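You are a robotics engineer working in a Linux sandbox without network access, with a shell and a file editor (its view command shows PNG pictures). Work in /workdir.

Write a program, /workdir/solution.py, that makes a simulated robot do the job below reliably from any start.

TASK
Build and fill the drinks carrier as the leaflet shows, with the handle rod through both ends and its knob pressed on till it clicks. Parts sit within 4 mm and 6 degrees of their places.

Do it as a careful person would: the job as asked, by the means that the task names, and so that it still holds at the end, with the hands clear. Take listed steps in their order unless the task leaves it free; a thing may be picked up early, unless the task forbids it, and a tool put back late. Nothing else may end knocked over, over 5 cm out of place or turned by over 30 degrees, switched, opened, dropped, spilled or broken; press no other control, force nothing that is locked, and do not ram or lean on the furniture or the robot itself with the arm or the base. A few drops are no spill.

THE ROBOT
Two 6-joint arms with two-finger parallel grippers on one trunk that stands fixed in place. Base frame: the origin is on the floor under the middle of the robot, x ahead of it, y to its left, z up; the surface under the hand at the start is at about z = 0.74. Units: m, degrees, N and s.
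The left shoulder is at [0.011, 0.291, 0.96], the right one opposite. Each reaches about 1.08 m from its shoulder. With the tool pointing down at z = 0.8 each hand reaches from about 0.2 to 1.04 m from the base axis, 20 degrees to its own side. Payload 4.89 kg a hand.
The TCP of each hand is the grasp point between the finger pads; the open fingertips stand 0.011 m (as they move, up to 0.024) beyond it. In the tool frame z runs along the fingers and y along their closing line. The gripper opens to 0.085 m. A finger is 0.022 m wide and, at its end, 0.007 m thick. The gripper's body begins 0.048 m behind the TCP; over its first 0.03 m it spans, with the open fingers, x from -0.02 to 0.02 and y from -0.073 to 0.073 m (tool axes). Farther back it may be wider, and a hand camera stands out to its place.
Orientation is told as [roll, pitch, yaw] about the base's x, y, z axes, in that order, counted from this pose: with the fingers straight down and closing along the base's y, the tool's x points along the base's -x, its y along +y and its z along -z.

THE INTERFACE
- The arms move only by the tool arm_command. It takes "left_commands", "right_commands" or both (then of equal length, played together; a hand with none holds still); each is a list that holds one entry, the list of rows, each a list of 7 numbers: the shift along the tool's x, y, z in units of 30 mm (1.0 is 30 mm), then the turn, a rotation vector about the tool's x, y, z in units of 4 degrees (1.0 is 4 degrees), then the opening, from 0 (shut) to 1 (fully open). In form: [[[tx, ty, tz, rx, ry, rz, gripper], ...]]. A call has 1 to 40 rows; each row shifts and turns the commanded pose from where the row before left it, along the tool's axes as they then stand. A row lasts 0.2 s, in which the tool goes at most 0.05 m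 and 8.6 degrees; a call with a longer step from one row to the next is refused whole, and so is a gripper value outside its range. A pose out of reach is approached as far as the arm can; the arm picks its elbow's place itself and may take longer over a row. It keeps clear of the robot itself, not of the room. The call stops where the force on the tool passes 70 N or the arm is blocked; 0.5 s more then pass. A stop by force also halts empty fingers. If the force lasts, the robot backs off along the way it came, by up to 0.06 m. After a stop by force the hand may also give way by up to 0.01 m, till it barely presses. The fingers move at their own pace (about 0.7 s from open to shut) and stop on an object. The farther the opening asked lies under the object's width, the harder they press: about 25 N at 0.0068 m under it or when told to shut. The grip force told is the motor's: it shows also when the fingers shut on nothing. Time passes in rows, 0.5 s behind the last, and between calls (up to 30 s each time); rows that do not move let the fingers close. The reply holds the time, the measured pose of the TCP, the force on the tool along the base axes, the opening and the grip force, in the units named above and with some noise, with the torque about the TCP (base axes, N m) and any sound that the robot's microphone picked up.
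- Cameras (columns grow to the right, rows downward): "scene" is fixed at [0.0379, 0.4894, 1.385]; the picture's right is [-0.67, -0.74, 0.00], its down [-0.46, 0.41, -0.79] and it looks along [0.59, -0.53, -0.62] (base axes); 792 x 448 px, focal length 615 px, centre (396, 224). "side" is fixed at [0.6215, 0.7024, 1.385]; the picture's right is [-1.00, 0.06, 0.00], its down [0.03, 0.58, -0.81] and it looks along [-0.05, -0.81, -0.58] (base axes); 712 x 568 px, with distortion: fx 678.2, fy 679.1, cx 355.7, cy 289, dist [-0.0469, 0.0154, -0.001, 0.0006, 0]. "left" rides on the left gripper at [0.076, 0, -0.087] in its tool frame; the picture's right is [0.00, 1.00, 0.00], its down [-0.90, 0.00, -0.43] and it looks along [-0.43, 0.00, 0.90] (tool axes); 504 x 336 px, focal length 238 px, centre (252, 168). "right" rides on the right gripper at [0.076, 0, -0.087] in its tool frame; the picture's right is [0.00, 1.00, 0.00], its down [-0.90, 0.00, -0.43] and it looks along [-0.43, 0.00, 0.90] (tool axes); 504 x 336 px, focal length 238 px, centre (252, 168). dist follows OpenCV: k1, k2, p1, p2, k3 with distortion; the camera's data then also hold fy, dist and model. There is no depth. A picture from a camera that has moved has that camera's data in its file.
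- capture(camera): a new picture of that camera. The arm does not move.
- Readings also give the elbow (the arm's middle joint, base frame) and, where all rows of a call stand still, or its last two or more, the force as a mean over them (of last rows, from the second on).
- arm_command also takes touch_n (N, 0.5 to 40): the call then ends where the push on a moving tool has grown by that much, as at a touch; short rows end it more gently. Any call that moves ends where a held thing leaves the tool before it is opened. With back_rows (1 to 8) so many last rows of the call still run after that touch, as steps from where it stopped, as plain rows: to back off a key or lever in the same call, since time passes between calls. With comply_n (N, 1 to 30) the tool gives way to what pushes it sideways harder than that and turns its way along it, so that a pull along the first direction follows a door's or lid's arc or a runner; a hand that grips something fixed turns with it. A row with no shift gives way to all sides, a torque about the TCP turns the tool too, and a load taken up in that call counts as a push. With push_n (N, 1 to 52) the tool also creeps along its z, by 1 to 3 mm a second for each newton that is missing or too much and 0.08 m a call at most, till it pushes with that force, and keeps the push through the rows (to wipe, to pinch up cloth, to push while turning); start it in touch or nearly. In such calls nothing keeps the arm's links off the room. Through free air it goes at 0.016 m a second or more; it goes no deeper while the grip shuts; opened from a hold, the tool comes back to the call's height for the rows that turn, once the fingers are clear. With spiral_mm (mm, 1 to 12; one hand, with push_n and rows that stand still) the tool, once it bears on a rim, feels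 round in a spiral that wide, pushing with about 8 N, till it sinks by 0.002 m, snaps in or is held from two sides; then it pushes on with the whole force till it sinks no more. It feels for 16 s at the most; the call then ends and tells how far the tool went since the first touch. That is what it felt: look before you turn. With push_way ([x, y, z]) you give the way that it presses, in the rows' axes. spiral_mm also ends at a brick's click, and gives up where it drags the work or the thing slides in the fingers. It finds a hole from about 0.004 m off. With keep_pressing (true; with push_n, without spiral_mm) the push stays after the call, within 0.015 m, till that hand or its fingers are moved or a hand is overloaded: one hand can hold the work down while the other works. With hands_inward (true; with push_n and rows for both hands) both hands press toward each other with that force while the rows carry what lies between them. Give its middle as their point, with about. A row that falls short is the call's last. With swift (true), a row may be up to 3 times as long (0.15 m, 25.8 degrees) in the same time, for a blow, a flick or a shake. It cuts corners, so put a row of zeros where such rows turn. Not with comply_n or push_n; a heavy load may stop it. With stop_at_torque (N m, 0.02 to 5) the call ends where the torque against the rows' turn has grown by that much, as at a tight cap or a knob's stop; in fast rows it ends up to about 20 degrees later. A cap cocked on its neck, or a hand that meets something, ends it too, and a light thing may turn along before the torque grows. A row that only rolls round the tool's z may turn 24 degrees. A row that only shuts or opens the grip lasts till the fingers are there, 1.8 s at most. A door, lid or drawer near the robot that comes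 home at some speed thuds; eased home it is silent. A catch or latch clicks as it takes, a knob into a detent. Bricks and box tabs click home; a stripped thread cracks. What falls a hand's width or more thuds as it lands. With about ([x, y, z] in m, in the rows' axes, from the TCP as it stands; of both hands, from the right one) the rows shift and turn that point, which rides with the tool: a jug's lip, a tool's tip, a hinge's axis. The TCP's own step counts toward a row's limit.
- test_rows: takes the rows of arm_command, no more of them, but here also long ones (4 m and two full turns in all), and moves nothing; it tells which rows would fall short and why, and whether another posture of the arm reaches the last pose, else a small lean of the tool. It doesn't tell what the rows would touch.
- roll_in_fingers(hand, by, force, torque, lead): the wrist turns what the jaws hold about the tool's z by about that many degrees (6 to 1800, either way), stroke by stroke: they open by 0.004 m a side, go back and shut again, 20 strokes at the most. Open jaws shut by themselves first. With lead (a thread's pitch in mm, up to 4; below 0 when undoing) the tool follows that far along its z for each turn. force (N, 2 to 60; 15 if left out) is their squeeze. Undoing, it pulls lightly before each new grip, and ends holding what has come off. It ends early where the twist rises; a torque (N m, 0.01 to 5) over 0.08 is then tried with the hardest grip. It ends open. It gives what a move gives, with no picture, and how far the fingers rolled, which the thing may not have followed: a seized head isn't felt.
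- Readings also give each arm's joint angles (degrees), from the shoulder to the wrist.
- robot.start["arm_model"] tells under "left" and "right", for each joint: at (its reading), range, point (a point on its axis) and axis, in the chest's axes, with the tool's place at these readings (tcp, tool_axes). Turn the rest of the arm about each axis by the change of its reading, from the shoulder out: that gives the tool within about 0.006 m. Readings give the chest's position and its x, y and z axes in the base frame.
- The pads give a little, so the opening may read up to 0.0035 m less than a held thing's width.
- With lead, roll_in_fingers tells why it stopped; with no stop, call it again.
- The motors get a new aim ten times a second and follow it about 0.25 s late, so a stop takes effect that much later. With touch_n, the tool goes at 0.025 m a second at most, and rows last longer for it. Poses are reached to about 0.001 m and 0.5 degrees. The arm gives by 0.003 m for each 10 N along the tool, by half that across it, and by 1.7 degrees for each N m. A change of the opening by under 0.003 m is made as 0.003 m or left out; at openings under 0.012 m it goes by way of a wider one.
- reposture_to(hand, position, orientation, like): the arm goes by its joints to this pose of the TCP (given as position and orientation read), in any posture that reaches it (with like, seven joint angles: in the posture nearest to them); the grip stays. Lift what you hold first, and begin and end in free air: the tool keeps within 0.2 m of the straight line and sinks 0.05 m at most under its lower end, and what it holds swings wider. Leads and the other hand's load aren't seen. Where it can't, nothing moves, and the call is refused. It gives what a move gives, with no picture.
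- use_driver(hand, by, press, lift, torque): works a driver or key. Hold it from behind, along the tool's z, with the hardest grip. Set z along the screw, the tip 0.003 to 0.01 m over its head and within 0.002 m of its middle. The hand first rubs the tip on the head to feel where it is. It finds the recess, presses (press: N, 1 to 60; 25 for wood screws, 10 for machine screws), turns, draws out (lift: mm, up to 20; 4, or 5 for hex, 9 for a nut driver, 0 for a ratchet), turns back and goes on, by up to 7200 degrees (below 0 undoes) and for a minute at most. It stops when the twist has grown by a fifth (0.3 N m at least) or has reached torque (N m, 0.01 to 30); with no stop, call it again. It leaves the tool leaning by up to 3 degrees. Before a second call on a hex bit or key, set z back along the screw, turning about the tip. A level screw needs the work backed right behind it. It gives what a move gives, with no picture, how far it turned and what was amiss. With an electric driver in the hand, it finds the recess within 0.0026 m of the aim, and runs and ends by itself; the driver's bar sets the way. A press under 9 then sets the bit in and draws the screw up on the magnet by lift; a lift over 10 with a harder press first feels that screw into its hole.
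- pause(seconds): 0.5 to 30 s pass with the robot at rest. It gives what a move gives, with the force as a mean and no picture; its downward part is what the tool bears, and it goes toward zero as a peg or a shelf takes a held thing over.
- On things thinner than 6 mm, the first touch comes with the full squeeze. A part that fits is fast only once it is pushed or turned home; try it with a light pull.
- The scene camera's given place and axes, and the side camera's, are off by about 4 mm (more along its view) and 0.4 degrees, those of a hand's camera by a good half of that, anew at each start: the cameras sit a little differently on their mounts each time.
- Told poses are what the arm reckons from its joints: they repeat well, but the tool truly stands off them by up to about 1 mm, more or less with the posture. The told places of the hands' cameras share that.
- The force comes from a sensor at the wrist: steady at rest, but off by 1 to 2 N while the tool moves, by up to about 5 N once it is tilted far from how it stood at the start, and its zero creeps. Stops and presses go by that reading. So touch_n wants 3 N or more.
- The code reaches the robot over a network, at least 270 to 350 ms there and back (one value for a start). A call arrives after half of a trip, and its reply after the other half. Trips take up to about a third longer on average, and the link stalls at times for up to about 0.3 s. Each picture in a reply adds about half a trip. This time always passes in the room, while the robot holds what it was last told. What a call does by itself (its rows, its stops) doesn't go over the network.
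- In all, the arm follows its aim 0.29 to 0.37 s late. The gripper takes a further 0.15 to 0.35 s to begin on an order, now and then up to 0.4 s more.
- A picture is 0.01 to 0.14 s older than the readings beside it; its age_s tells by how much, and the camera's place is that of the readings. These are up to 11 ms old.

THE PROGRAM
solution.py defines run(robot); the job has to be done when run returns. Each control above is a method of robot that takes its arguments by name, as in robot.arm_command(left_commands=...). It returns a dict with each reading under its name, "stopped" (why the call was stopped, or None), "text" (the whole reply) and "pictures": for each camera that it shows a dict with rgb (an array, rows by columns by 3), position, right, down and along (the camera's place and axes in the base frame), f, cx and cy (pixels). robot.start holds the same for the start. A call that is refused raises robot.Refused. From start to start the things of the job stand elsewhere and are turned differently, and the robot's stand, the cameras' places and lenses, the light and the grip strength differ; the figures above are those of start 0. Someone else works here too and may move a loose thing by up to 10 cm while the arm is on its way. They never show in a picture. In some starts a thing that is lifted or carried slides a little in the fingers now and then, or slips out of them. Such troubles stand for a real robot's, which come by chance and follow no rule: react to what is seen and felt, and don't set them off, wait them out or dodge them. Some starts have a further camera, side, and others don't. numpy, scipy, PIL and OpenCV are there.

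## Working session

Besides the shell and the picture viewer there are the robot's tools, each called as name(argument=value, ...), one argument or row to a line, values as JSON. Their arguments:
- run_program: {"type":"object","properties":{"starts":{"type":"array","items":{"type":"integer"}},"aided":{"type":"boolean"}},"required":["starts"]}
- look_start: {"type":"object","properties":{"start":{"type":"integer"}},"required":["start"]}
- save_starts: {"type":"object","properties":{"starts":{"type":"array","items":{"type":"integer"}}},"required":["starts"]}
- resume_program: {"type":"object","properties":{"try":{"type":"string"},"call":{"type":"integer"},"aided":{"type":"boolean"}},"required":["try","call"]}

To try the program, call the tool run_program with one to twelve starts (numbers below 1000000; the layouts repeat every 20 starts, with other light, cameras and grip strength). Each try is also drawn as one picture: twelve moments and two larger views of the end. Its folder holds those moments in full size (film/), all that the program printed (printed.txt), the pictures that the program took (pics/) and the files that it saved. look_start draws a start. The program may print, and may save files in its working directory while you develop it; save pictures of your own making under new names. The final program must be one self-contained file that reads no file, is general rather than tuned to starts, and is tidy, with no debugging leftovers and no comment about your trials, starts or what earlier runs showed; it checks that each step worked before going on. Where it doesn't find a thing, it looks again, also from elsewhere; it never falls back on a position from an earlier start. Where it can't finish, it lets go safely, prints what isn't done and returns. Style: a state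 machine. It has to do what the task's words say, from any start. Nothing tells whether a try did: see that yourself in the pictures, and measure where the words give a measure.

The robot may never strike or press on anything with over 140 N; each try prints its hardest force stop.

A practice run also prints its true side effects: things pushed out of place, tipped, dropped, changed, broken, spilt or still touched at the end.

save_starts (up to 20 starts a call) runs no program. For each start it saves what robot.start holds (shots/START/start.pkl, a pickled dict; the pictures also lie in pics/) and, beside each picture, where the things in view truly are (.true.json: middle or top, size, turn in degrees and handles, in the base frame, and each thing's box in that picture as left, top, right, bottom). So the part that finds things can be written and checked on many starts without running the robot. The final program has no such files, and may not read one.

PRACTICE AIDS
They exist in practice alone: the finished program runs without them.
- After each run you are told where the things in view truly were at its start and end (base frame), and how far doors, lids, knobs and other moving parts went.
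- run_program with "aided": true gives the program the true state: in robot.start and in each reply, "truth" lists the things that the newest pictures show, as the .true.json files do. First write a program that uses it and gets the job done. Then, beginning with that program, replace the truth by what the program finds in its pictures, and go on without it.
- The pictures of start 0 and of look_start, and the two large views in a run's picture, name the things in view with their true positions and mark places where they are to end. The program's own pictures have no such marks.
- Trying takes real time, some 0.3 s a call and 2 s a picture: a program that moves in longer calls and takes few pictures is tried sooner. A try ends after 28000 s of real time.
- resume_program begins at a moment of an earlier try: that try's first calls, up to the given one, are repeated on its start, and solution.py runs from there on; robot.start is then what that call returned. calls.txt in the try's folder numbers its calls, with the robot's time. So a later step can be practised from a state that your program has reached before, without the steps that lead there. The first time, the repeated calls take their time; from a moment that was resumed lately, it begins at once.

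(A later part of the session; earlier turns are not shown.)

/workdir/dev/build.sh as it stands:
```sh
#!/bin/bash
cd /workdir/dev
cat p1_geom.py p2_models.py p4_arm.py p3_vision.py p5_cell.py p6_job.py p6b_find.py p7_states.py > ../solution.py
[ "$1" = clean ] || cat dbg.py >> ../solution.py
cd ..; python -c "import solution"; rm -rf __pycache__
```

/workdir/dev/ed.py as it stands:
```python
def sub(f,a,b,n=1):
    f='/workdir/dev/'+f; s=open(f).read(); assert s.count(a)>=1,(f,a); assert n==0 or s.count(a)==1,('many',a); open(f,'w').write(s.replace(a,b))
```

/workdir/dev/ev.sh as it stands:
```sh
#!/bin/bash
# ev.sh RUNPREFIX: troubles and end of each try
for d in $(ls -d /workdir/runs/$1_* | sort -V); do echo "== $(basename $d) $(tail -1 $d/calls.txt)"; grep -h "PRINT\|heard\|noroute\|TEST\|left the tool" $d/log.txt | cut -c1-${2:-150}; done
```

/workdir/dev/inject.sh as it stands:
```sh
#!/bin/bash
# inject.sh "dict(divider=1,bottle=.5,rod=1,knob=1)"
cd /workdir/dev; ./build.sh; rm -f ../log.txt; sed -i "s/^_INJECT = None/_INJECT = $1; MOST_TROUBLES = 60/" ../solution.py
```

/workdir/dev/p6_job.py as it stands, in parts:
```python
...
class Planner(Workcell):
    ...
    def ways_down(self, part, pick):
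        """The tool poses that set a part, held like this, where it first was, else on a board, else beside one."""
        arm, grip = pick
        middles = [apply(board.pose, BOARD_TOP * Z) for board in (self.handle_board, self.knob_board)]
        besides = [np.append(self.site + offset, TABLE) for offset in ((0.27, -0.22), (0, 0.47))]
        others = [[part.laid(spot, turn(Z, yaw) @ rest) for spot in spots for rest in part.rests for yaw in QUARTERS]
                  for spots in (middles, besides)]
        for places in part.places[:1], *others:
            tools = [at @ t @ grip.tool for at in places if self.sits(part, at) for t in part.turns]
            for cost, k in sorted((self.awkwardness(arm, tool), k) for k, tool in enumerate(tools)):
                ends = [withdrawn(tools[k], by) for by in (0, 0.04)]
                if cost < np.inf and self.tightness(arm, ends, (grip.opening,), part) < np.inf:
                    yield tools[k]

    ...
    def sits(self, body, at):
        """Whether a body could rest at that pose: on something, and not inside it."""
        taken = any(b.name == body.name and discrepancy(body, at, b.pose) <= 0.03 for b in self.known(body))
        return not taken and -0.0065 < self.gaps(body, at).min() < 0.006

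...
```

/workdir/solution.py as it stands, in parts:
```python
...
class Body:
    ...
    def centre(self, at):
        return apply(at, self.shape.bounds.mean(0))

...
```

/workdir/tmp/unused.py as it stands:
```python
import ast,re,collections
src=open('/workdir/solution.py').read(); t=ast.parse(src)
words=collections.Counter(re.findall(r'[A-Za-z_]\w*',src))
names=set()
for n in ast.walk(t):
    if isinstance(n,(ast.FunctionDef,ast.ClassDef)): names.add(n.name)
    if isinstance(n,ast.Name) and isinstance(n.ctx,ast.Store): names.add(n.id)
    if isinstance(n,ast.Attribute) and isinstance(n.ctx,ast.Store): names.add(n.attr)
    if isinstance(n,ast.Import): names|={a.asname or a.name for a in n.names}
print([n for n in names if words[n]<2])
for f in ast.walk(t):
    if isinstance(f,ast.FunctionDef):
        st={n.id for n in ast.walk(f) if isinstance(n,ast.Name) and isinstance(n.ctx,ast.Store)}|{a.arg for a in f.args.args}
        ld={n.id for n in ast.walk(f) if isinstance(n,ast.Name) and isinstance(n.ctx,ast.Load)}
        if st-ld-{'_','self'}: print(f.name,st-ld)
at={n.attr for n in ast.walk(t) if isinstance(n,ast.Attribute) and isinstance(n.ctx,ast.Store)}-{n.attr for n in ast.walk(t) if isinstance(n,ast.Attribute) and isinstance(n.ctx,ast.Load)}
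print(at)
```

```bash
kill -- -$(cat /tmp/bash_jobs.1000/252c09b814a4/pid); cd /workdir/tmp; sort -n f1.txt f2.txt | awk '{print $1,$NF}' | xargs; cd ../dev; python - <<'EOF'
from ed import sub
sub('p6_job.py','''        """The tool poses that set a part, held like this, where it first was, else on a board, else beside one."""
        arm, grip = pick
''','''        """The tool poses that set a part, held like this, at home, on a board or beside one, but not where it lay."""
        (arm, grip), left = pick, np.array([part.centre(at)[:2] for at in part.places[1:] + [part.pose]])
''')
sub('p6_job.py','''            tools = [at @ t @ grip.tool for at in places if self.sits(part, at) for t in part.turns]
''','''            fresh = [at for at in places if np.linalg.norm(left - part.centre(at)[:2], axis=1).min() > 0.03]
            tools = [at @ t @ grip.tool for at in fresh if self.sits(part, at) for t in part.turns]
''')
sub('p6_job.py','''(arm, grip), left = pick,''','''(arm, grip), former = pick,''')
sub('p6_job.py','''np.linalg.norm(left - part''','''np.linalg.norm(former - part''')
EOF
./build.sh clean; awk 'length>120' ../solution.py; python ../tmp/unused.py; ./par.sh t_cover.py > ../tmp/out_cover3.txt
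```

```text
OUT let_go OUT put_down OUT put_down OUT put_down OUT put_down OUT put_down OUT put_down OUT put_down OUT put_down OUT put_down OUT put_down OUT put_down OUT rise 0 13 1 18 2 11 3 10 4 15 5 27 6 14 7 44 8 21 9 17 10 9 11 7 12 13 13 19 14 14 15 13 16 8 17 14 18 19 19 8 20 11 21 27 22 11 23 25 24 12 25 15 26 8 27 7 28 18 29 74 30 11 31 20 32 15 33 10 34 7 35 8 36 18 37 18 38 22 39 28 40 19 41 15 42 10 43 7 44 9 45 17 46 12 47 9 48 13 49 11 50 8 51 10 52 16 56 12 57 60 58 18
[]
set()
Still running in the background as job /tmp/bash_jobs.1000/aecbdd2452fa (pid 12552).
```

```bash
cd /workdir/tmp; grep "DRAG\|TROUBLE\|PUTDOWN\|Error\|slanted" out_cover3.txt; grep "OUT" out_cover3.txt | sort | uniq -c; grep -vc OUT out_cover3.txt; cd ../dev; ./inject.sh "dict(divider=.8,bottle=.3,rod=.6,knob=.8)"
```

```text
7 end knob L18 up-1 rel[ 0.006 -0.087  0.011] gap1  end :r>r PUTDOWN [ 0.41 -0.34  0.74] end :l>r 44
18 zobo bottle L17 up0 rel[-0.031  0.166  0.035] gap36  DRAG ('left', array([-0.032, -0.032])) zobo:l>r 19
23 end knob L0 up1 rel[-0.016  0.088  0.011] gap1  end :r>r PUTDOWN [ 0.6  -0.34  0.74] end :r>l 25
29 end knob L18 up1 rel[ 0.13  -0.269  0.02 ] gap60  end :r>r PUTDOWN [ 0.41 -0.34  0.74] end :l>r 74
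31 end knob L10 up0 rel[-0.012 -0.088  0.014] gap2  end :l>l PUTDOWN [0.54 0.26 0.74] end :l>r 19
57 long divider L1 up0 rel[ 0.132 -0.049  0.003] gap22  DRAG None 60
58 zobo bottle L10 up0 rel[-0.154  0.141  0.035] gap36  DRAG ('left', array([0.026, 0.037])) zobo:l>r 18
70 end knob L12 up-1 rel[ 0.074 -0.087  0.011] gap0  end :l>l PUTDOWN [0.47 0.36 0.74] end :l>r 35
71 end knob L19 up-1 rel[-0.029  0.088  0.011] gap2  end :r>r PUTDOWN [ 0.54 -0.34  0.74] end :r>r PUTDOWN [0.54 0.16 0.74] end :l>r 94
74 zobo bottle L3 up0 rel[ 0.094 -0.115  0.035] gap12  DRAG ('left', array([ 0.044, -0.011])) zobo:l>r 14
78 end knob L14 up-1 rel[ 0.072 -0.087  0.011] gap0  end :l>l PUTDOWN [0.49 0.36 0.74] end :l>r 35
81 long divider L1 up0 rel[ 0.086 -0.114  0.003] gap4  DRAG None 45
94 end knob L0 up1 rel[0.022 0.088 0.011] gap2  end :r>r PUTDOWN [ 0.6  -0.34  0.74] end :r>l 32
      1    OUT OF REACH right let_go
     11    OUT OF REACH right put_down
      1    OUT OF REACH right rise
96
```

run_program(
  starts=[100,103,109,110,115,118],
  aided=true,
)

```text
start 100: the program ran to its end; ended at 1425 s after 521 calls; force stops 0; side effects: tote handle on the floor; picture: runs/029_start100/film.png
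truly, at the start (base frame, m): drinks carrier middle [0.595, -0.074, 0.824], turned 175.0 degrees; short divider middle [0.713, -0.336, 0.779], turned -90.0 degrees; long divider middle [0.7, 0.152, 0.779], turned -93.0 degrees; zobo bottle middle [0.601, 0.235, 0.81], turned 38.0 degrees; zobo bottle middle [0.577, 0.108, 0.81], turned -137.0 degrees; kunu bottle middle [0.585, -0.315, 0.81], turned 76.0 degrees; kunu bottle middle [0.56, -0.424, 0.81], turned 57.0 degrees; handle rod middle [0.489, 0.163, 0.771], turned -3.0 degrees; end knob middle [0.501, -0.306, 0.771], turned 0.0 degrees; handle board middle [0.591, 0.157, 0.754], turned -93.0 degrees; knob board middle [0.603, -0.336, 0.753], turned -90.0 degrees; carrier leaflet middle [0.913, 0.097, 0.873], turned -75.0 degrees
truly, at the end (base frame, m): drinks carrier middle [0.595, -0.075, 0.824], turned 175.0 degrees; short divider middle [0.595, -0.075, 0.778], turned 85.0 degrees; long divider middle [0.594, -0.075, 0.778], turned -5.0 degrees; zobo bottle middle [0.634, -0.045, 0.809], turned 1.0 degrees; zobo bottle middle [0.555, -0.105, 0.809], turned -139.0 degrees; kunu bottle middle [0.63, -0.113, 0.809], turned 101.0 degrees; kunu bottle middle [0.561, -0.038, 0.809], turned 110.0 degrees; handle rod middle [0.007, 0.325, 0.011], turned 156.0 degrees; end knob middle [0.501, -0.307, 0.771], turned 0.0 degrees
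grasp: the short divider slipped out of the fingers
carry: the zobo bottle slipped out of the fingers
carry: the handle rod slipped out of the fingers
seek: the handle rod is not to be seen
seek: the handle rod is not to be seen
seek: the handle rod is not to be seen
seek: the handle rod is not to be seen
seek: the handle rod is not to be seen
Not done: handle rod not built in; end knob not built in.

start 103: the program ran to its end; ended at 3407 s after 1226 calls; force stops 0; side effects: none; picture: runs/029_start103/film.png
truly, at the start (base frame, m): drinks carrier middle [0.565, 0.029, 0.824], turned 120.0 degrees; short divider middle [0.633, -0.246, 0.779], turned -93.0 degrees; long divider middle [0.616, 0.268, 0.779], turned -96.0 degrees; zobo bottle middle [0.552, 0.307, 0.81], turned -18.0 degrees; zobo bottle middle [0.511, 0.23, 0.81], turned -96.0 degrees; kunu bottle middle [0.506, -0.202, 0.81], turned 175.0 degrees; kunu bottle middle [0.53, -0.288, 0.81], turned -93.0 degrees; handle rod middle [0.406, 0.291, 0.771], turned -6.0 degrees; end knob middle [0.423, -0.204, 0.771], turned -3.0 degrees; handle board middle [0.506, 0.279, 0.754], turned -96.0 degrees; knob board middle [0.523, -0.239, 0.753], turned -93.0 degrees; carrier leaflet middle [0.833, 0.249, 0.873], turned -106.0 degrees
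truly, at the end (base frame, m): drinks carrier middle [0.508, 0.095, 0.824], turned 104.0 degrees; short divider middle [0.508, 0.095, 0.778], turned -166.0 degrees; long divider middle [0.508, 0.094, 0.778], turned -77.0 degrees; zobo bottle middle [0.466, 0.123, 0.809], turned -87.0 degrees; zobo bottle middle [0.55, 0.068, 0.809], turned 88.0 degrees; kunu bottle middle [0.484, 0.051, 0.809], turned -84.0 degrees; kunu bottle middle [0.533, 0.139, 0.809], turned -164.0 degrees; handle rod middle [0.507, 0.098, 0.889], turned 14.0 degrees; end knob middle [1.136, 0.063, 0.748], turned 0.0 degrees; knob board middle [0.523, -0.239, 0.753], turned -93.0 degrees; handle board middle [0.501, 0.305, 0.754], turned -94.0 degrees
grasp: the short divider slipped out of the fingers
recover: the right arm fell short (stopped in row 3 (right hand): the held thing left the tool; the commanded pose is now the measured one)
carry: the long divider slipped out of the fingers
carry: the zobo bottle slipped out of the fingers
carry: the kunu bottle slipped out of the fingers
carry: the end knob slipped out of the fingers
seek: the end knob is not to be seen
seek: the end knob is not to be seen
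seek: the end knob is not to be seen
push: no grip suits the end knob
seek: the end knob is not to be seen
push: no grip suits the end knob
seek: the end knob is not to be seen
seek: the end knob is not to be seen
seek: the end knob is not to be seen
fetch: the end knob is not where it was
seek: the end knob is not to be seen
seek: the end knob is not to be seen
seek: the end knob is not to be seen
push: no grip suits the end knob
push: no grip suits the end knob
grasp: there is no clear way for the right arm
grasp: there is no clear way for the right arm
Not done: end knob not built in.

start 109: the program ran to its end; ended at 1368 s after 549 calls; force stops 0; side effects: none; picture: runs/029_start109/film.png
truly, at the start (base frame, m): drinks carrier middle [0.53, -0.094, 0.824], turned 179.0 degrees; short divider middle [0.61, -0.334, 0.779], turned -84.0 degrees; long divider middle [0.565, 0.163, 0.779], turned -87.0 degrees; zobo bottle middle [0.497, 0.219, 0.81], turned 164.0 degrees; zobo bottle middle [0.483, 0.126, 0.81], turned 80.0 degrees; kunu bottle middle [0.506, -0.296, 0.81], turned -84.0 degrees; kunu bottle middle [0.52, -0.428, 0.81], turned 119.0 degrees; handle rod middle [0.354, 0.152, 0.771], turned 3.0 degrees; end knob middle [0.396, -0.325, 0.771], turned 6.0 degrees; carrier leaflet middle [0.841, 0.106, 0.873], turned -102.0 degrees; handle board middle [0.455, 0.157, 0.754], turned -87.0 degrees; knob board middle [0.5, -0.345, 0.753], turned -84.0 degrees
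truly, at the end (base frame, m): drinks carrier middle [0.533, -0.094, 0.824], turned 179.0 degrees; short divider middle [0.533, -0.094, 0.778], turned 89.0 degrees; long divider middle [0.533, -0.094, 0.778], turned -1.0 degrees; zobo bottle middle [0.494, -0.128, 0.809], turned 137.0 degrees; zobo bottle middle [0.57, -0.061, 0.809], turned 74.0 degrees; kunu bottle middle [0.57, -0.13, 0.809], turned -59.0 degrees; kunu bottle middle [0.497, -0.06, 0.809], turned -178.0 degrees; handle rod middle [0.53, -0.094, 0.889], turned 88.0 degrees; end knob middle [0.624, -0.097, 0.889], turned 89.0 degrees; handle board middle [0.455, 0.157, 0.754], turned -87.0 degrees; knob board middle [0.5, -0.345, 0.753], turned -84.0 degrees
grasp: the right arm fell short (injected)
grasp: the long divider slipped out of the fingers
carry: the left arm fell short (None)
carry: the end knob slipped out of the fingers
The carrier is built and filled.

start 110: the program ran to its end; ended at 5156 s after 1859 calls; force stops 0; side effects: tote knob on the floor; picture: runs/029_start110/film.png
truly, at the start (base frame, m): drinks carrier middle [0.555, 0.014, 0.824], turned -51.0 degrees; short divider middle [0.682, -0.241, 0.779], turned -91.0 degrees; long divider middle [0.653, 0.266, 0.779], turned -87.0 degrees; zobo bottle middle [0.538, 0.329, 0.81], turned -165.0 degrees; zobo bottle middle [0.507, 0.23, 0.81], turned 121.0 degrees; kunu bottle middle [0.57, -0.212, 0.81], turned -105.0 degrees; kunu bottle middle [0.538, -0.332, 0.81], turned -153.0 degrees; handle rod middle [0.443, 0.254, 0.771], turned 3.0 degrees; end knob middle [0.47, -0.208, 0.771], turned 0.0 degrees; knob board middle [0.572, -0.24, 0.753], turned -91.0 degrees; handle board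 middle [0.544, 0.259, 0.754], turned -87.0 degrees; carrier leaflet middle [0.866, 0.167, 0.873], turned -81.0 degrees
truly, at the end (base frame, m): drinks carrier middle [0.554, 0.014, 0.824], turned -51.0 degrees; short divider middle [0.553, 0.014, 0.778], turned -141.0 degrees; long divider middle [0.553, 0.015, 0.778], turned -51.0 degrees; zobo bottle middle [0.504, 0.021, 0.809], turned 147.0 degrees; zobo bottle middle [0.604, 0.007, 0.809], turned -33.0 degrees; kunu bottle middle [0.55, -0.036, 0.809], turned -121.0 degrees; kunu bottle middle [0.557, 0.064, 0.809], turned -171.0 degrees; handle rod middle [0.553, 0.016, 0.889], turned -141.0 degrees; end knob middle [0.506, -0.74, 0.014], turned -97.0 degrees
ll short (injected)
insert: the long divider slipped out of the fingers
carry: the zobo bottle slipped out of the fingers
grasp: the handle rod slipped out of the fingers
carry: the end knob slipped out of the fingers
seek: the end knob is not to be seen
seek: the end knob is not to be seen
seek: the end knob is not to be seen
seek: the end knob is not to be seen
grasp: the fingers missed the end knob
seek: the end knob is not to be seen
fetch: the end knob is not where it was
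seek: the end knob is not to be seen
seek: the end knob is not to be seen
fetch: the end knob is not where it was
push: no grip suits the end knob
push: no grip suits the end knob
seek: the end knob is not to be seen
seek: the end knob is not to be seen
put_down: the end knob slipped out of the fingers
survey: the knob board is not to be seen
survey: the knob board is not to be seen
survey: the knob board is not to be seen
survey: the knob board is not to be seen
survey: the knob board is not to be seen
survey: the knob board is not to be seen
survey: the knob board is not to be seen
survey: the knob board is not to be seen
survey: the knob board is not to be seen
survey: the knob board is not to be seen
survey: the knob board is not to be seen
survey: the knob board is not to be seen
survey: the knob board is not to be seen
survey: the knob board is not to be seen
survey: the knob board is not to be seen
survey: the knob board is not to be seen
survey: the knob board is not to be seen
survey: the knob board is not to be seen
survey: the knob board is not to be seen
survey: the knob board is not to be seen
survey: the knob board is not to be seen
survey: the knob board is not to be seen
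survey: the knob board is not to be seen
survey: the knob board is not to be seen
survey: the knob board is not to be seen
survey: the knob board is not to be seen
survey: the knob board is not to be seen
survey: the knob board is not to be seen
survey: the knob board is not to be seen
survey: the knob board is not to be seen
survey: the knob board is not to be seen
survey: the knob board is not to be seen
survey: the knob board is not to be seen
survey: the knob board is not to be seen
survey: the knob board is not to be seen
survey: the knob board is not to be seen
survey: the knob board is not to be seen
survey: the knob board is not to be seen
survey: the knob board is not to be seen
survey: the knob board is not to be seen
survey: the knob board is not to be seen
Not done: end knob not built in.

start 115: the program ran to its end; ended at 1090 s after 371 calls; force stops 0; side effects: none; picture: runs/029_start115/film.png
truly, at the start (base frame, m): drinks carrier middle [0.434, 0.015, 0.824], turned 2.0 degrees; short divider middle [0.58, -0.204, 0.779], turned -86.0 degrees; long divider middle [0.535, 0.288, 0.779], turned -100.0 degrees; zobo bottle middle [0.431, 0.4, 0.81], turned -84.0 degrees; zobo bottle middle [0.457, 0.265, 0.81], turned 42.0 degrees; kunu bottle middle [0.476, -0.164, 0.81], turned -86.0 degrees; kunu bottle middle [0.431, -0.265, 0.81], turned 149.0 degrees; handle rod middle [0.327, 0.327, 0.771], turned -10.0 degrees; end knob middle [0.366, -0.19, 0.771], turned 4.0 degrees; knob board middle [0.47, -0.212, 0.753], turned -86.0 degrees; handle board middle [0.427, 0.308, 0.754], turned -100.0 degrees; carrier leaflet middle [0.773, 0.283, 0.873], turned -76.0 degrees
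truly, at the end (base frame, m): drinks carrier middle [0.434, 0.015, 0.824], turned 2.0 degrees; short divider middle [0.434, 0.016, 0.778], turned -88.0 degrees; long divider middle [0.433, 0.015, 0.778], turned 2.0 degrees; zobo bottle middle [0.43, 0.402, 0.81], turned -84.0 degrees; zobo bottle middle [0.462, 0.36, 0.774], turned -41.0 degrees; kunu bottle middle [0.476, -0.164, 0.81], turned -86.0 degrees; kunu bottle middle [0.431, -0.265, 0.81], turned 149.0 degrees; handle rod middle [0.328, 0.327, 0.771], turned -10.0 degrees; end knob middle [0.366, -0.19, 0.771], turned 4.0 degrees; handle board middle [0.427, 0.308, 0.754], turned -100.0 degrees; knob board middle [0.47, -0.212, 0.753], turned -86.0 degrees
carry: the short divider slipped out of the fingers
grasp: the long divider slipped out of the fingers
carry: the zobo bottle slipped out of the fingers
seek: the zobo bottle is not to be seen
seek: the zobo bottle is not to be seen
seek: the zobo bottle is not to be seen
seek: the zobo bottle is not to be seen
seek: the zobo bottle is not to be seen
Not done: zobo bottle not built in; zobo bottle not built in; kunu bottle not built in; kunu bottle not built in; handle rod not built in; end knob not built in.

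start 118: the program ran to its end; ended at 1403 s after 563 calls; force stops 0; side effects: none; picture: runs/029_start118/film.png
truly, at the start (base frame, m): drinks carrier middle [0.483, -0.093, 0.824], turned -68.0 degrees; short divider middle [0.523, -0.355, 0.779], turned -98.0 degrees; long divider middle [0.56, 0.186, 0.779], turned -80.0 degrees; zobo bottle middle [0.42, 0.24, 0.81], turned 165.0 degrees; zobo bottle middle [0.423, 0.139, 0.81], turned -164.0 degrees; kunu bottle middle [0.46, -0.313, 0.81], turned -102.0 degrees; kunu bottle middle [0.39, -0.421, 0.81], turned -39.0 degrees; handle rod middle [0.352, 0.15, 0.771], turned 10.0 degrees; end knob middle [0.317, -0.297, 0.771], turned -7.0 degrees; carrier leaflet middle [0.794, 0.115, 0.873], turned -92.0 degrees; knob board middle [0.414, -0.34, 0.753], turned -98.0 degrees; handle board middle [0.452, 0.167, 0.754], turned -80.0 degrees
truly, at the end (base frame, m): drinks carrier middle [0.483, -0.093, 0.824], turned -68.0 degrees; short divider middle [0.483, -0.094, 0.778], turned 22.0 degrees; long divider middle [0.483, -0.093, 0.778], turned -68.0 degrees; zobo bottle middle [0.528, -0.115, 0.809], turned 97.0 degrees; zobo bottle middle [0.438, -0.071, 0.809], turned 160.0 degrees; kunu bottle middle [0.501, -0.047, 0.809], turned -140.0 degrees; kunu bottle middle [0.465, -0.14, 0.809], turned -46.0 degrees; handle rod middle [0.482, -0.091, 0.889], turned 22.0 degrees; end knob middle [0.517, -0.178, 0.889], turned 22.0 degrees; knob board middle [0.414, -0.34, 0.753], turned -98.0 degrees; handle board middle [0.452, 0.167, 0.754], turned -80.0 degrees
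grasp: the short divider slipped out of the fingers
grasp: the long divider slipped out of the fingers
carry: the end knob slipped out of the fingers
The carrier is built and filled.
```

```bash
cd /workdir/dev; ./ev.sh 029 220 | grep -v "knob board is not"; grep -h "leant\|hardest press\|CRASH" ../runs/029_*/log.txt | cut -c1-250
```

```text
== 029_start100 521 1424.3 s arm_command
[46 119s] PRINT INJECTED short divider 6
[47 124s] PRINT grasp: the short divider slipped out of the fingers
[211 539s] PRINT INJECTED zobo bottle 0
[212 543s] PRINT carry: the zobo bottle slipped out of the fingers
[403 1015s] PRINT INJECTED handle rod 8
[404 1021s] PRINT carry: the handle rod slipped out of the fingers
[422 1061s] PRINT seek: the handle rod is not to be seen
[445 1149s] PRINT seek: the handle rod is not to be seen
[469 1235s] PRINT seek: the handle rod is not to be seen
[493 1329s] PRINT seek: the handle rod is not to be seen
[511 1381s] PRINT seek: the handle rod is not to be seen
[521 1424s] PRINT Not done: handle rod not built in; end knob not built in.
== 029_start103 1226 3406.8 s arm_command
[46 115s] PRINT INJECTED short divider 4
[47 120s] PRINT grasp: the short divider slipped out of the fingers
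[48 121s]   move right {} F [0.6, 0.1, -0.5] gap 0.0 stopped in row 3 (right hand): the held thing left the tool
[48 121s] PRINT recover: the right arm fell short (stopped in row 3 (right hand): the held thing left the tool; the commanded pose is now the measured one)
[160 390s] PRINT INJECTED long divider 13
[161 396s] PRINT carry: the long divider slipped out of the fingers
[284 709s] PRINT INJECTED zobo bottle 13
[285 716s] PRINT carry: the zobo bottle slipped out of the fingers
[476 1179s] PRINT INJECTED kunu bottle 1
[477 1183s] PRINT carry: the kunu bottle slipped out of the fingers
[653 1627s] PRINT INJECTED end knob 2
[654 1632s] PRINT carry: the end knob slipped out of the fingers
[677 1696s] TEST right hand would fall short: row 21, 22, 24 (row 21: the arm would meet the robot's body; short by 0.027 m and 0.0 degrees; no clear posture reaches the last pose from here; it does with the tool turned 
[680 1703s] PRINT seek: the end knob is not to be seen
[710 1798s] PRINT seek: the end knob is not to be seen
[735 1874s] PRINT seek: the end knob is not to be seen
[771 1979s] PRINT push: no grip suits the end knob
[808 2135s] PRINT seek: the end knob is not to be seen
[845 2263s] PRINT push: no grip suits the end knob
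[875 2377s] PRINT seek: the end knob is not to be seen
[879 2398s]   noroute right [[(60, -1000, -10), (60, -1000, -10), (60, -1000, -10)], [(60, -1000, -8), (60, 60, -6), (60, 60, -5)], [(60, 60, -5)]]
[879 2398s]   noroute right [[(60, -1000, -10), (60, -1000, -10), (60, -1000, -10)], [(60, -1000, -11), (60, -1000, -12), (60, 60, -15), (60, 60, -18)], [(60, 60, -18)]]
[882 2402s]   noroute right [[(60, -1000, -10), (60, -1000, -10), (60, -1000, -10)], [(60, -1000, -9), (60, 60, -9), (60, 60, -10), (60, 60, -12)], [(60, 60, -12)]]
[882 2402s]   noroute right [[(60, -1000, -10), (60, -1000, -10), (60, -1000, -10)], [(60, -1000, -11), (60, 60, -15), (60, 60, -22), (60, 60, -29)], [(60, 60, -29)]]
[898 2442s] PRINT seek: the end knob is not to be seen
[901 2459s]   noroute right [[(60, -1000, -10), (60, -1000, -10), (60, -1000, -10)], [(60, -1000, -8), (60, 60, -6), (60, 60, -5)], [(60, 60, -5)]]
[901 2459s]   noroute right [[(60, -1000, -10), (60, -1000, -10), (60, -1000, -10)], [(60, -1000, -11), (60, -1000, -12), (60, 60, -15), (60, 60, -18)], [(60, 60, -18)]]
[904 2462s]   noroute right [[(60, -1000, -10), (60, -1000, -10), (60, -1000, -10)], [(60, -1000, -9), (60, 60, -9), (60, 60, -10), (60, 60, -12)], [(60, 60, -12)]]
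[904 2462s]   noroute right [[(60, -1000, -10), (60, -1000, -10), (60, -1000, -10)], [(60, -1000, -11), (60, 60, -15), (60, 60, -22), (60, 60, -29)], [(60, 60, -29)]]
[926 2526s] PRINT seek: the end knob is not to be seen
[929 2542s]   noroute right [[(60, -1000, -10), (60, -1000, -10), (60, -1000, -10)], [(60, -1000, -8), (60, 60, -6), (60, 60, -5)], [(60, 60, -5)]]
[929 2542s]   noroute right [[(60, -1000, -10), (60, -1000, -10), (60, -1000, -10)], [(60, -1000, -11), (60, -1000, -12), (60, 60, -15), (60, 60, -18)], [(60, 60, -18)]]
[932 2546s]   noroute right [[(60, -1000, -10), (60, -1000, -10), (60, -1000, -10)], [(60, -1000, -9), (60, 60, -9), (60, 60, -10), (60, 60, -12)], [(60, 60, -12)]]
[932 2546s]   noroute right [[(60, -1000, -10), (60, -1000, -10), (60, -1000, -10)], [(60, -1000, -11), (60, 60, -15), (60, 60, -22), (60, 60, -29)], [(60, 60, -29)]]
[956 2627s] PRINT fetch: the end knob is not where it was
[958 2636s]   noroute right [[(60, -1000, -10), (60, -1000, -10), (60, -1000, -10)], [(60, -1000, -8), (60, 60, -6), (60, 60, -5)], [(60, 60, -5)]]
[958 2636s]   noroute right [[(60, -1000, -10), (60, -1000, -10), (60, -1000, -10)], [(60, -1000, -11), (60, -1000, -12), (60, 60, -15), (60, 60, -18)], [(60, 60, -18)]]
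[961 2639s]   noroute right [[(60, -1000, -10), (60, -1000, -10), (60, -1000, -10)], [(60, -1000, -9), (60, 60, -9), (60, 60, -10), (60, 60, -12)], [(60, 60, -12)]]
[961 2639s]   noroute right [[(60, -1000, -10), (60, -1000, -10), (60, -1000, -10)], [(60, -1000, -11), (60, 60, -15), (60, 60, -22), (60, 60, -29)], [(60, 60, -29)]]
[983 2733s]   noroute right [[(60, -1000, -10), (60, -1000, -10), (60, -1000, -10)], [(60, -1000, -8), (60, 60, -6), (60, 60, -5)], [(60, 60, -5)]]
[983 2733s]   noroute right [[(60, -1000, -10), (60, -1000, -10), (60, -1000, -10)], [(60, -1000, -11), (60, -1000, -12), (60, 60, -15), (60, 60, -18)], [(60, 60, -18)]]
[986 2736s]   noroute right [[(60, -1000, -10), (60, -1000, -10), (60, -1000, -10)], [(60, -1000, -9), (60, 60, -9), (60, 60, -10), (60, 60, -12)], [(60, 60, -12)]]
[986 2736s]   noroute right [[(60, -1000, -10), (60, -1000, -10), (60, -1000, -10)], [(60, -1000, -11), (60, 60, -15), (60, 60, -22), (60, 60, -29)], [(60, 60, -29)]]
[1008 2805s] PRINT seek: the end knob is not to be seen
[1011 2819s]   noroute right [[(60, -1000, -10), (60, -1000, -10), (60, -1000, -10)], [(60, -1000, -8), (60, 60, -6), (60, 60, -5)], [(60, 60, -5)]]
[1011 2819s]   noroute right [[(60, -1000, -10), (60, -1000, -10), (60, -1000, -10)], [(60, -1000, -11), (60, -1000, -12), (60, 60, -15), (60, 60, -18)], [(60, 60, -18)]]
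[1014 2822s]   noroute right [[(60, -1000, -10), (60, -1000, -10), (60, -1000, -10)], [(60, -1000, -9), (60, 60, -9), (60, 60, -10), (60, 60, -12)], [(60, 60, -12)]]
[1014 2822s]   noroute right [[(60, -1000, -10), (60, -1000, -10), (60, -1000, -10)], [(60, -1000, -11), (60, 60, -15), (60, 60, -22), (60, 60, -29)], [(60, 60, -29)]]
[1030 2864s] PRINT seek: the end knob is not to be seen
[1033 2879s]   noroute right [[(60, -1000, -10), (60, -1000, -10), (60, -1000, -10)], [(60, -1000, -8), (60, 60, -6), (60, 60, -5)], [(60, 60, -5)]]
[1033 2879s]   noroute right [[(60, -1000, -10), (60, -1000, -10), (60, -1000, -10)], [(60, -1000, -11), (60, -1000, -12), (60, 60, -15), (60, 60, -18)], [(60, 60, -18)]]
[1036 2883s]   noroute right [[(60, -1000, -10), (60, -1000, -10), (60, -1000, -10)], [(60, -1000, -9), (60, 60, -9), (60, 60, -10), (60, 60, -12)], [(60, 60, -12)]]
[1036 2883s]   noroute right [[(60, -1000, -10), (60, -1000, -10), (60, -1000, -10)], [(60, -1000, -11), (60, 60, -15), (60, 60, -22), (60, 60, -29)], [(60, 60, -29)]]
[1053 2928s] PRINT seek: the end knob is not to be seen
[1056 2942s]   noroute right [[(60, -1000, -10), (60, -1000, -10), (60, -1000, -10)], [(60, -1000, -8), (60, 60, -6), (60, 60, -5)], [(60, 60, -5)]]
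[1056 2942s]   noroute right [[(60, -1000, -10), (60, -1000, -10), (60, -1000, -10)], [(60, -1000, -11), (60, -1000, -12), (60, 60, -15), (60, 60, -18)], [(60, 60, -18)]]
[1059 2946s]   noroute right [[(60, -1000, -10), (60, -1000, -10), (60, -1000, -10)], [(60, -1000, -9), (60, 60, -9), (60, 60, -10), (60, 60, -12)], [(60, 60, -12)]]
[1059 2946s]   noroute right [[(60, -1000, -10), (60, -1000, -10), (60, -1000, -10)], [(60, -1000, -11), (60, 60, -15), (60, 60, -22), (60, 60, -29)], [(60, 60, -29)]]
[1096 3056s]   noroute right [[(60, -1000, -10), (60, -1000, -10), (60, -1000, -10)], [(60, -1000, -8), (60, 60, -6), (60, 60, -5)], [(60, 60, -5)]]
[1096 3056s]   noroute right [[(60, -1000, -10), (60, -1000, -10), (60, -1000, -10)], [(60, -1000, -11), (60, -1000, -12), (60, 60, -15), (60, 60, -18)], [(60, 60, -18)]]
[1099 3060s]   noroute right [[(60, -1000, -10), (60, -1000, -10), (60, -1000, -10)], [(60, -1000, -9), (60, 60, -9), (60, 60, -10), (60, 60, -12)], [(60, 60, -12)]]
[1099 3060s]   noroute right [[(60, -1000, -10), (60, -1000, -10), (60, -1000, -10)], [(60, -1000, -11), (60, 60, -15), (60, 60, -22), (60, 60, -29)], [(60, 60, -29)]]
[1121 3128s] PRINT push: no grip suits the end knob
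[1124 3137s]   noroute right [[(60, -1000, -10), (60, -1000, -10), (60, -1000, -10)], [(60, -1000, -8), (60, 60, -6), (60, 60, -5)], [(60, 60, -5)]]
[1124 3137s]   noroute right [[(60, -1000, -10), (60, -1000, -10), (60, -1000, -10)], [(60, -1000, -11), (60, -1000, -12), (60, 60, -15), (60, 60, -18)], [(60, 60, -18)]]
[1127 3140s]   noroute right [[(60, -1000, -10), (60, -1000, -10), (60, -1000, -10)], [(60, -1000, -9), (60, 60, -9), (60, 60, -10), (60, 60, -12)], [(60, 60, -12)]]
[1127 3140s]   noroute right [[(60, -1000, -10), (60, -1000, -10), (60, -1000, -10)], [(60, -1000, -11), (60, 60, -15), (60, 60, -22), (60, 60, -29)], [(60, 60, -29)]]
[1155 3223s] PRINT push: no grip suits the end knob
[1158 3232s]   noroute right [[(60, -1000, -10), (60, -1000, -10), (60, -1000, -10)], [(60, -1000, -8), (60, 60, -6), (60, 60, -5)], [(60, 60, -5)]]
[1158 3232s]   noroute right [[(60, -1000, -10), (60, -1000, -10), (60, -1000, -10)], [(60, -1000, -11), (60, -1000, -12), (60, 60, -15), (60, 60, -18)], [(60, 60, -18)]]
[1161 3236s]   noroute right [[(60, -1000, -10), (60, -1000, -10), (60, -1000, -10)], [(60, -1000, -9), (60, 60, -9), (60, 60, -10), (60, 60, -12)], [(60, 60, -12)]]
[1161 3236s]   noroute right [[(60, -1000, -10), (60, -1000, -10), (60, -1000, -10)], [(60, -1000, -11), (60, 60, -15), (60, 60, -22), (60, 60, -29)], [(60, 60, -29)]]
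[1191 3325s]   noroute right [[(60, -1000, -10), (60, -1000, -10), (60, -1000, -10)], [(60, -1000, -13), (60, -1000, -18), (60, 60, -23), (60, 60, -29), (60, 60, -35), (60, 60, -40), (60, -1000, -43), (60, -1000, -45)], 
[1191 3325s] PRINT grasp: there is no clear way for the right arm
[1194 3331s]   noroute right [[(60, -1000, -10), (60, -1000, -10), (60, -1000, -10)], [(60, -1000, -8), (60, 60, -6), (60, 60, -5)], [(60, 60, -5)]]
[1194 3331s]   noroute right [[(60, -1000, -10), (60, -1000, -10), (60, -1000, -10)], [(60, -1000, -11), (60, -1000, -12), (60, 60, -15), (60, 60, -18)], [(60, 60, -18)]]
[1197 3334s]   noroute right [[(60, -1000, -10), (60, -1000, -10), (60, -1000, -10)], [(60, -1000, -9), (60, 60, -9), (60, 60, -10), (60, 60, -12)], [(60, 60, -12)]]
[1197 3334s]   noroute right [[(60, -1000, -10), (60, -1000, -10), (60, -1000, -10)], [(60, -1000, -11), (60, 60, -15), (60, 60, -22), (60, 60, -29)], [(60, 60, -29)]]
[1212 3374s]   noroute right [[(60, -1000, -10), (60, -1000, -10), (60, -1000, -10)], [(60, -1000, 6), (60, -1000, 22), (60, 60, 37), (60, 60, 52), (60, 60, 67), (60, 60, 82), (60, 60, 98), (60, -1000, 114), (60, -1000, 
[1212 3374s] PRINT grasp: there is no clear way for the right arm
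[1215 3380s]   noroute right [[(60, -1000, -10), (60, -1000, -10), (60, -1000, -10)], [(60, -1000, -8), (60, 60, -6), (60, 60, -5)], [(60, 60, -5)]]
[1215 3380s]   noroute right [[(60, -1000, -10), (60, -1000, -10), (60, -1000, -10)], [(60, -1000, -11), (60, -1000, -12), (60, 60, -15), (60, 60, -18)], [(60, 60, -18)]]
[1218 3383s]   noroute right [[(60, -1000, -10), (60, -1000, -10), (60, -1000, -10)], [(60, -1000, -9), (60, 60, -9), (60, 60, -10), (60, 60, -12)], [(60, 60, -12)]]
[1218 3383s]   noroute right [[(60, -1000, -10), (60, -1000, -10), (60, -1000, -10)], [(60, -1000, -11), (60, 60, -15), (60, 60, -22), (60, 60, -29)], [(60, 60, -29)]]
[1225 3402s]   noroute right [[(60, -1000, -10), (60, -1000, -10), (60, -1000, -10)], [(60, -1000, -5), (60, 60, 2), (60, 60, 12), (60, 60, 26)], [(60, 60, 26)]]
[1226 3407s] PRINT Not done: end knob not built in.
== 029_start109 549 1367.5 s arm_command
[46 117s] PRINT INJECTED short divider 3
[47 121s] PRINT grasp: the right arm fell short (injected)
[93 227s] PRINT INJECTED long divider 4
[94 231s] PRINT grasp: the long divider slipped out of the fingers
[349 870s] PRINT carry: the left arm fell short (None)
[462 1113s] PRINT INJECTED end knob 10
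[463 1119s] PRINT carry: the end knob slipped out of the fingers
[536 1336s]   move left {} F [-15.9, 1.1, 2.2] gap 0.0 heard: snap
[549 1368s] PRINT The carrier is built and filled.
== 029_start110 1859 5156.2 s arm_command
[88 221s] PRINT INJECTED long divider 2
[89 225s] PRINT grasp: the left arm fell short (injected)
[144 330s]   move left {'touch_n': 4} F [0.1, 0.3, 1.6] gap 0.0 stopped in row 15 (left hand): the held thing left the tool
[144 330s] PRINT insert: the long divider slipped out of the fingers
[216 542s]   move left {} F [-0.1, 0.8, -0.2] gap 0.0 stopped in row 4 (left hand): the held thing left the tool
[216 542s] PRINT carry: the zobo bottle slipped out of the fingers
[489 1282s] PRINT INJECTED handle rod 6
[490 1287s] PRINT grasp: the handle rod slipped out of the fingers
[600 1624s] PRINT INJECTED end knob 4
[601 1629s]   move right {} F [0.3, -0.7, -0.5] gap 0.0 heard: thud, thud
[601 1629s] PRINT carry: the end knob slipped out of the fingers
[625 1696s] PRINT seek: the end knob is not to be seen
[661 1816s] PRINT seek: the end knob is not to be seen
[687 1898s] PRINT seek: the end knob is not to be seen
[717 1989s] PRINT seek: the end knob is not to be seen
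[761 2128s] PRINT grasp: the fingers missed the end knob
[786 2197s] PRINT seek: the end knob is not to be seen
[835 2365s] PRINT fetch: the end knob is not where it was
[871 2480s] PRINT seek: the end knob is not to be seen
[907 2606s] PRINT seek: the end knob is not to be seen
[943 2728s] PRINT fetch: the end knob is not where it was
[991 2884s] PRINT push: no grip suits the end knob
[1040 3066s] PRINT push: no grip suits the end knob
[1076 3197s] PRINT seek: the end knob is not to be seen
[1112 3312s] PRINT seek: the end knob is not to be seen
[1159 3459s]   move right {} F [0.4, -2.8, -1.0] gap 0.0 stopped in row 20 (right hand): the held thing left the tool
[1159 3459s] PRINT put_down: the end knob slipped out of the fingers
[1859 5156s] PRINT Not done: end knob not built in.
== 029_start115 371 1089.4 s arm_command
[47 121s] PRINT INJECTED short divider 6
[48 125s] PRINT carry: the short divider slipped out of the fingers
[148 455s] TEST right hand would fall short: row 12 (row 12: the arm would meet the robot's body; short by 0.013 m and 1.0 degrees; no clear posture reaches the last pose from here; it does with the tool turned by [-9.0,
[152 461s] TEST right hand would fall short: row 16 (row 16: the arm would meet the robot's body; short by 0.009 m and 3.0 degrees; no clear posture reaches the last pose from here; it does with the tool turned by [-9.0,
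[186 550s] PRINT INJECTED long divider 5
[187 554s] PRINT grasp: the long divider slipped out of the fingers
[273 778s] PRINT INJECTED zobo bottle 2
[274 782s] PRINT carry: the zobo bottle slipped out of the fingers
[292 825s] PRINT seek: the zobo bottle is not to be seen
[309 878s] PRINT seek: the zobo bottle is not to be seen
[327 941s] PRINT seek: the zobo bottle is not to be seen
[344 994s] PRINT seek: the zobo bottle is not to be seen
[361 1046s] PRINT seek: the zobo bottle is not to be seen
[371 1089s] PRINT Not done: zobo bottle not built in; zobo bottle not built in; kunu bottle not built in; kunu bottle not built in; handle rod not built in; end knob not built in.
== 029_start118 563 1402.9 s arm_command
[46 113s] PRINT INJECTED short divider 5
[47 118s] PRINT grasp: the short divider slipped out of the fingers
[129 336s] PRINT INJECTED long divider 4
[130 340s] PRINT grasp: the long divider slipped out of the fingers
[454 1125s] PRINT INJECTED end knob 9
[455 1131s] PRINT carry: the end knob slipped out of the fingers
[550 1366s]   move left {} F [-5.4, 15.4, 4.2] gap 0.0 heard: snap
[563 1403s] PRINT The carrier is built and filled.
```

```bash
cd /workdir/runs; sed -n '/INJECTED zobo/,$p' 029_start115/log.txt | cut -c1-190 | head -50
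```

```text
[273 778s] PRINT INJECTED zobo bottle 2
[274 782s]       truth zobo bottle [0.43, 0.402, 0.81] yaw -84.0 tilt 0
[274 782s]       truth zobo bottle [0.462, 0.36, 0.774] yaw -41.0 tilt 90
[274 782s]   move left {} F [1.0, 0.0, 0.3] gap 0.0 
[274 782s] PRINT carry: the zobo bottle slipped out of the fingers
[274 782s] RECOVER zobo bottle  cpu 209
[274 782s] SURVEY zobo bottle  cpu 209
[283 799s] SEEK zobo bottle  cpu 212
[292 825s]   no candidates [62, 63, 64, 65, 66, 67, 68]
[292 825s] PRINT seek: the zobo bottle is not to be seen
[292 825s] RECOVER zobo bottle  cpu 229
[292 825s] SURVEY zobo bottle  cpu 229
[300 856s] SEEK zobo bottle  cpu 233
[309 878s]   no candidates [69, 70, 71, 72, 73, 74, 75]
[309 878s] PRINT seek: the zobo bottle is not to be seen
[309 878s] RECOVER zobo bottle  cpu 248
[309 878s] SURVEY zobo bottle  cpu 248
[317 908s] SEEK zobo bottle  cpu 252
[327 941s]   no candidates [76, 77, 78, 79, 80, 81, 82]
[327 941s] PRINT seek: the zobo bottle is not to be seen
[327 941s] RECOVER zobo bottle  cpu 269
[327 941s] SURVEY zobo bottle  cpu 269
[335 972s] SEEK zobo bottle  cpu 272
[344 994s]   no candidates [83, 84, 85, 86, 87, 88, 89]
[344 994s] PRINT seek: the zobo bottle is not to be seen
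[344 994s] RECOVER zobo bottle  cpu 286
[344 994s] SURVEY zobo bottle  cpu 286
[352 1023s] SEEK zobo bottle  cpu 289
[361 1046s]   no candidates [90, 91, 92, 93, 94, 95, 96]
[361 1046s] PRINT seek: the zobo bottle is not to be seen
[361 1046s] RECOVER zobo bottle  cpu 306
[361 1046s] SURVEY zobo bottle  cpu 306
[369 1080s] GIVE_UP zobo bottle  cpu 310
[369 1080s] FINISH zobo bottle  cpu 310
[371 1089s] PRINT Not done: zobo bottle not built in; zobo bottle not built in; kunu bottle not built in; kunu bottle not built in; handle rod not built in; end knob not built in.
```

```bash
cd /workdir; ls; ls dev; wc -l dev/p*.py; cat dev/build.sh
```

```text
dev
pics
runs
shots
solution.py
start0
tmp
base.py
build.sh
cal.py
cal_carrier.py
cal_lathe.py
cal_parts.py
cal_parts2.py
dbg.py
dd.py
drops.py
ed.py
ends.py
ev.sh
f20.sh
fake.py
hard.py
inject.sh
leaf.py
lib0.py
mont.py
off.py
old_p6.py
p1_geom.py
p2_models.py
p3_vision.py
p4_arm.py
p5_cell.py
p6_job.py
p6b_find.py
p7_states.py
par.sh
resume.py
show.py
st.py
stats.py
t.py
t_bot.py
t_bot2.py
t_cal.py
t_case.py
t_cover.py
t_drag.py
t_drop.py
t_faces.py
t_flip.py
t_flip2.py
t_moved.py
t_plan.py
t_rescue.py
t_route.py
t_survey.py
t_wall2.py
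t_walls.py
t_x.py
t_y.py
tmpmod.py
v2
   239 dev/p1_geom.py
   152 dev/p2_models.py
   368 dev/p3_vision.py
   114 dev/p4_arm.py
   259 dev/p5_cell.py
   342 dev/p6_job.py
   150 dev/p6b_find.py
   460 dev/p7_states.py
  2084 total
#!/bin/bash
cd /workdir/dev
cat p1_geom.py p2_models.py p4_arm.py p3_vision.py p5_cell.py p6_job.py p6b_find.py p7_states.py > ../solution.py
[ "$1" = clean ] || cat dbg.py >> ../solution.py
cd ..; python -c "import solution"; rm -rf __pycache__
```

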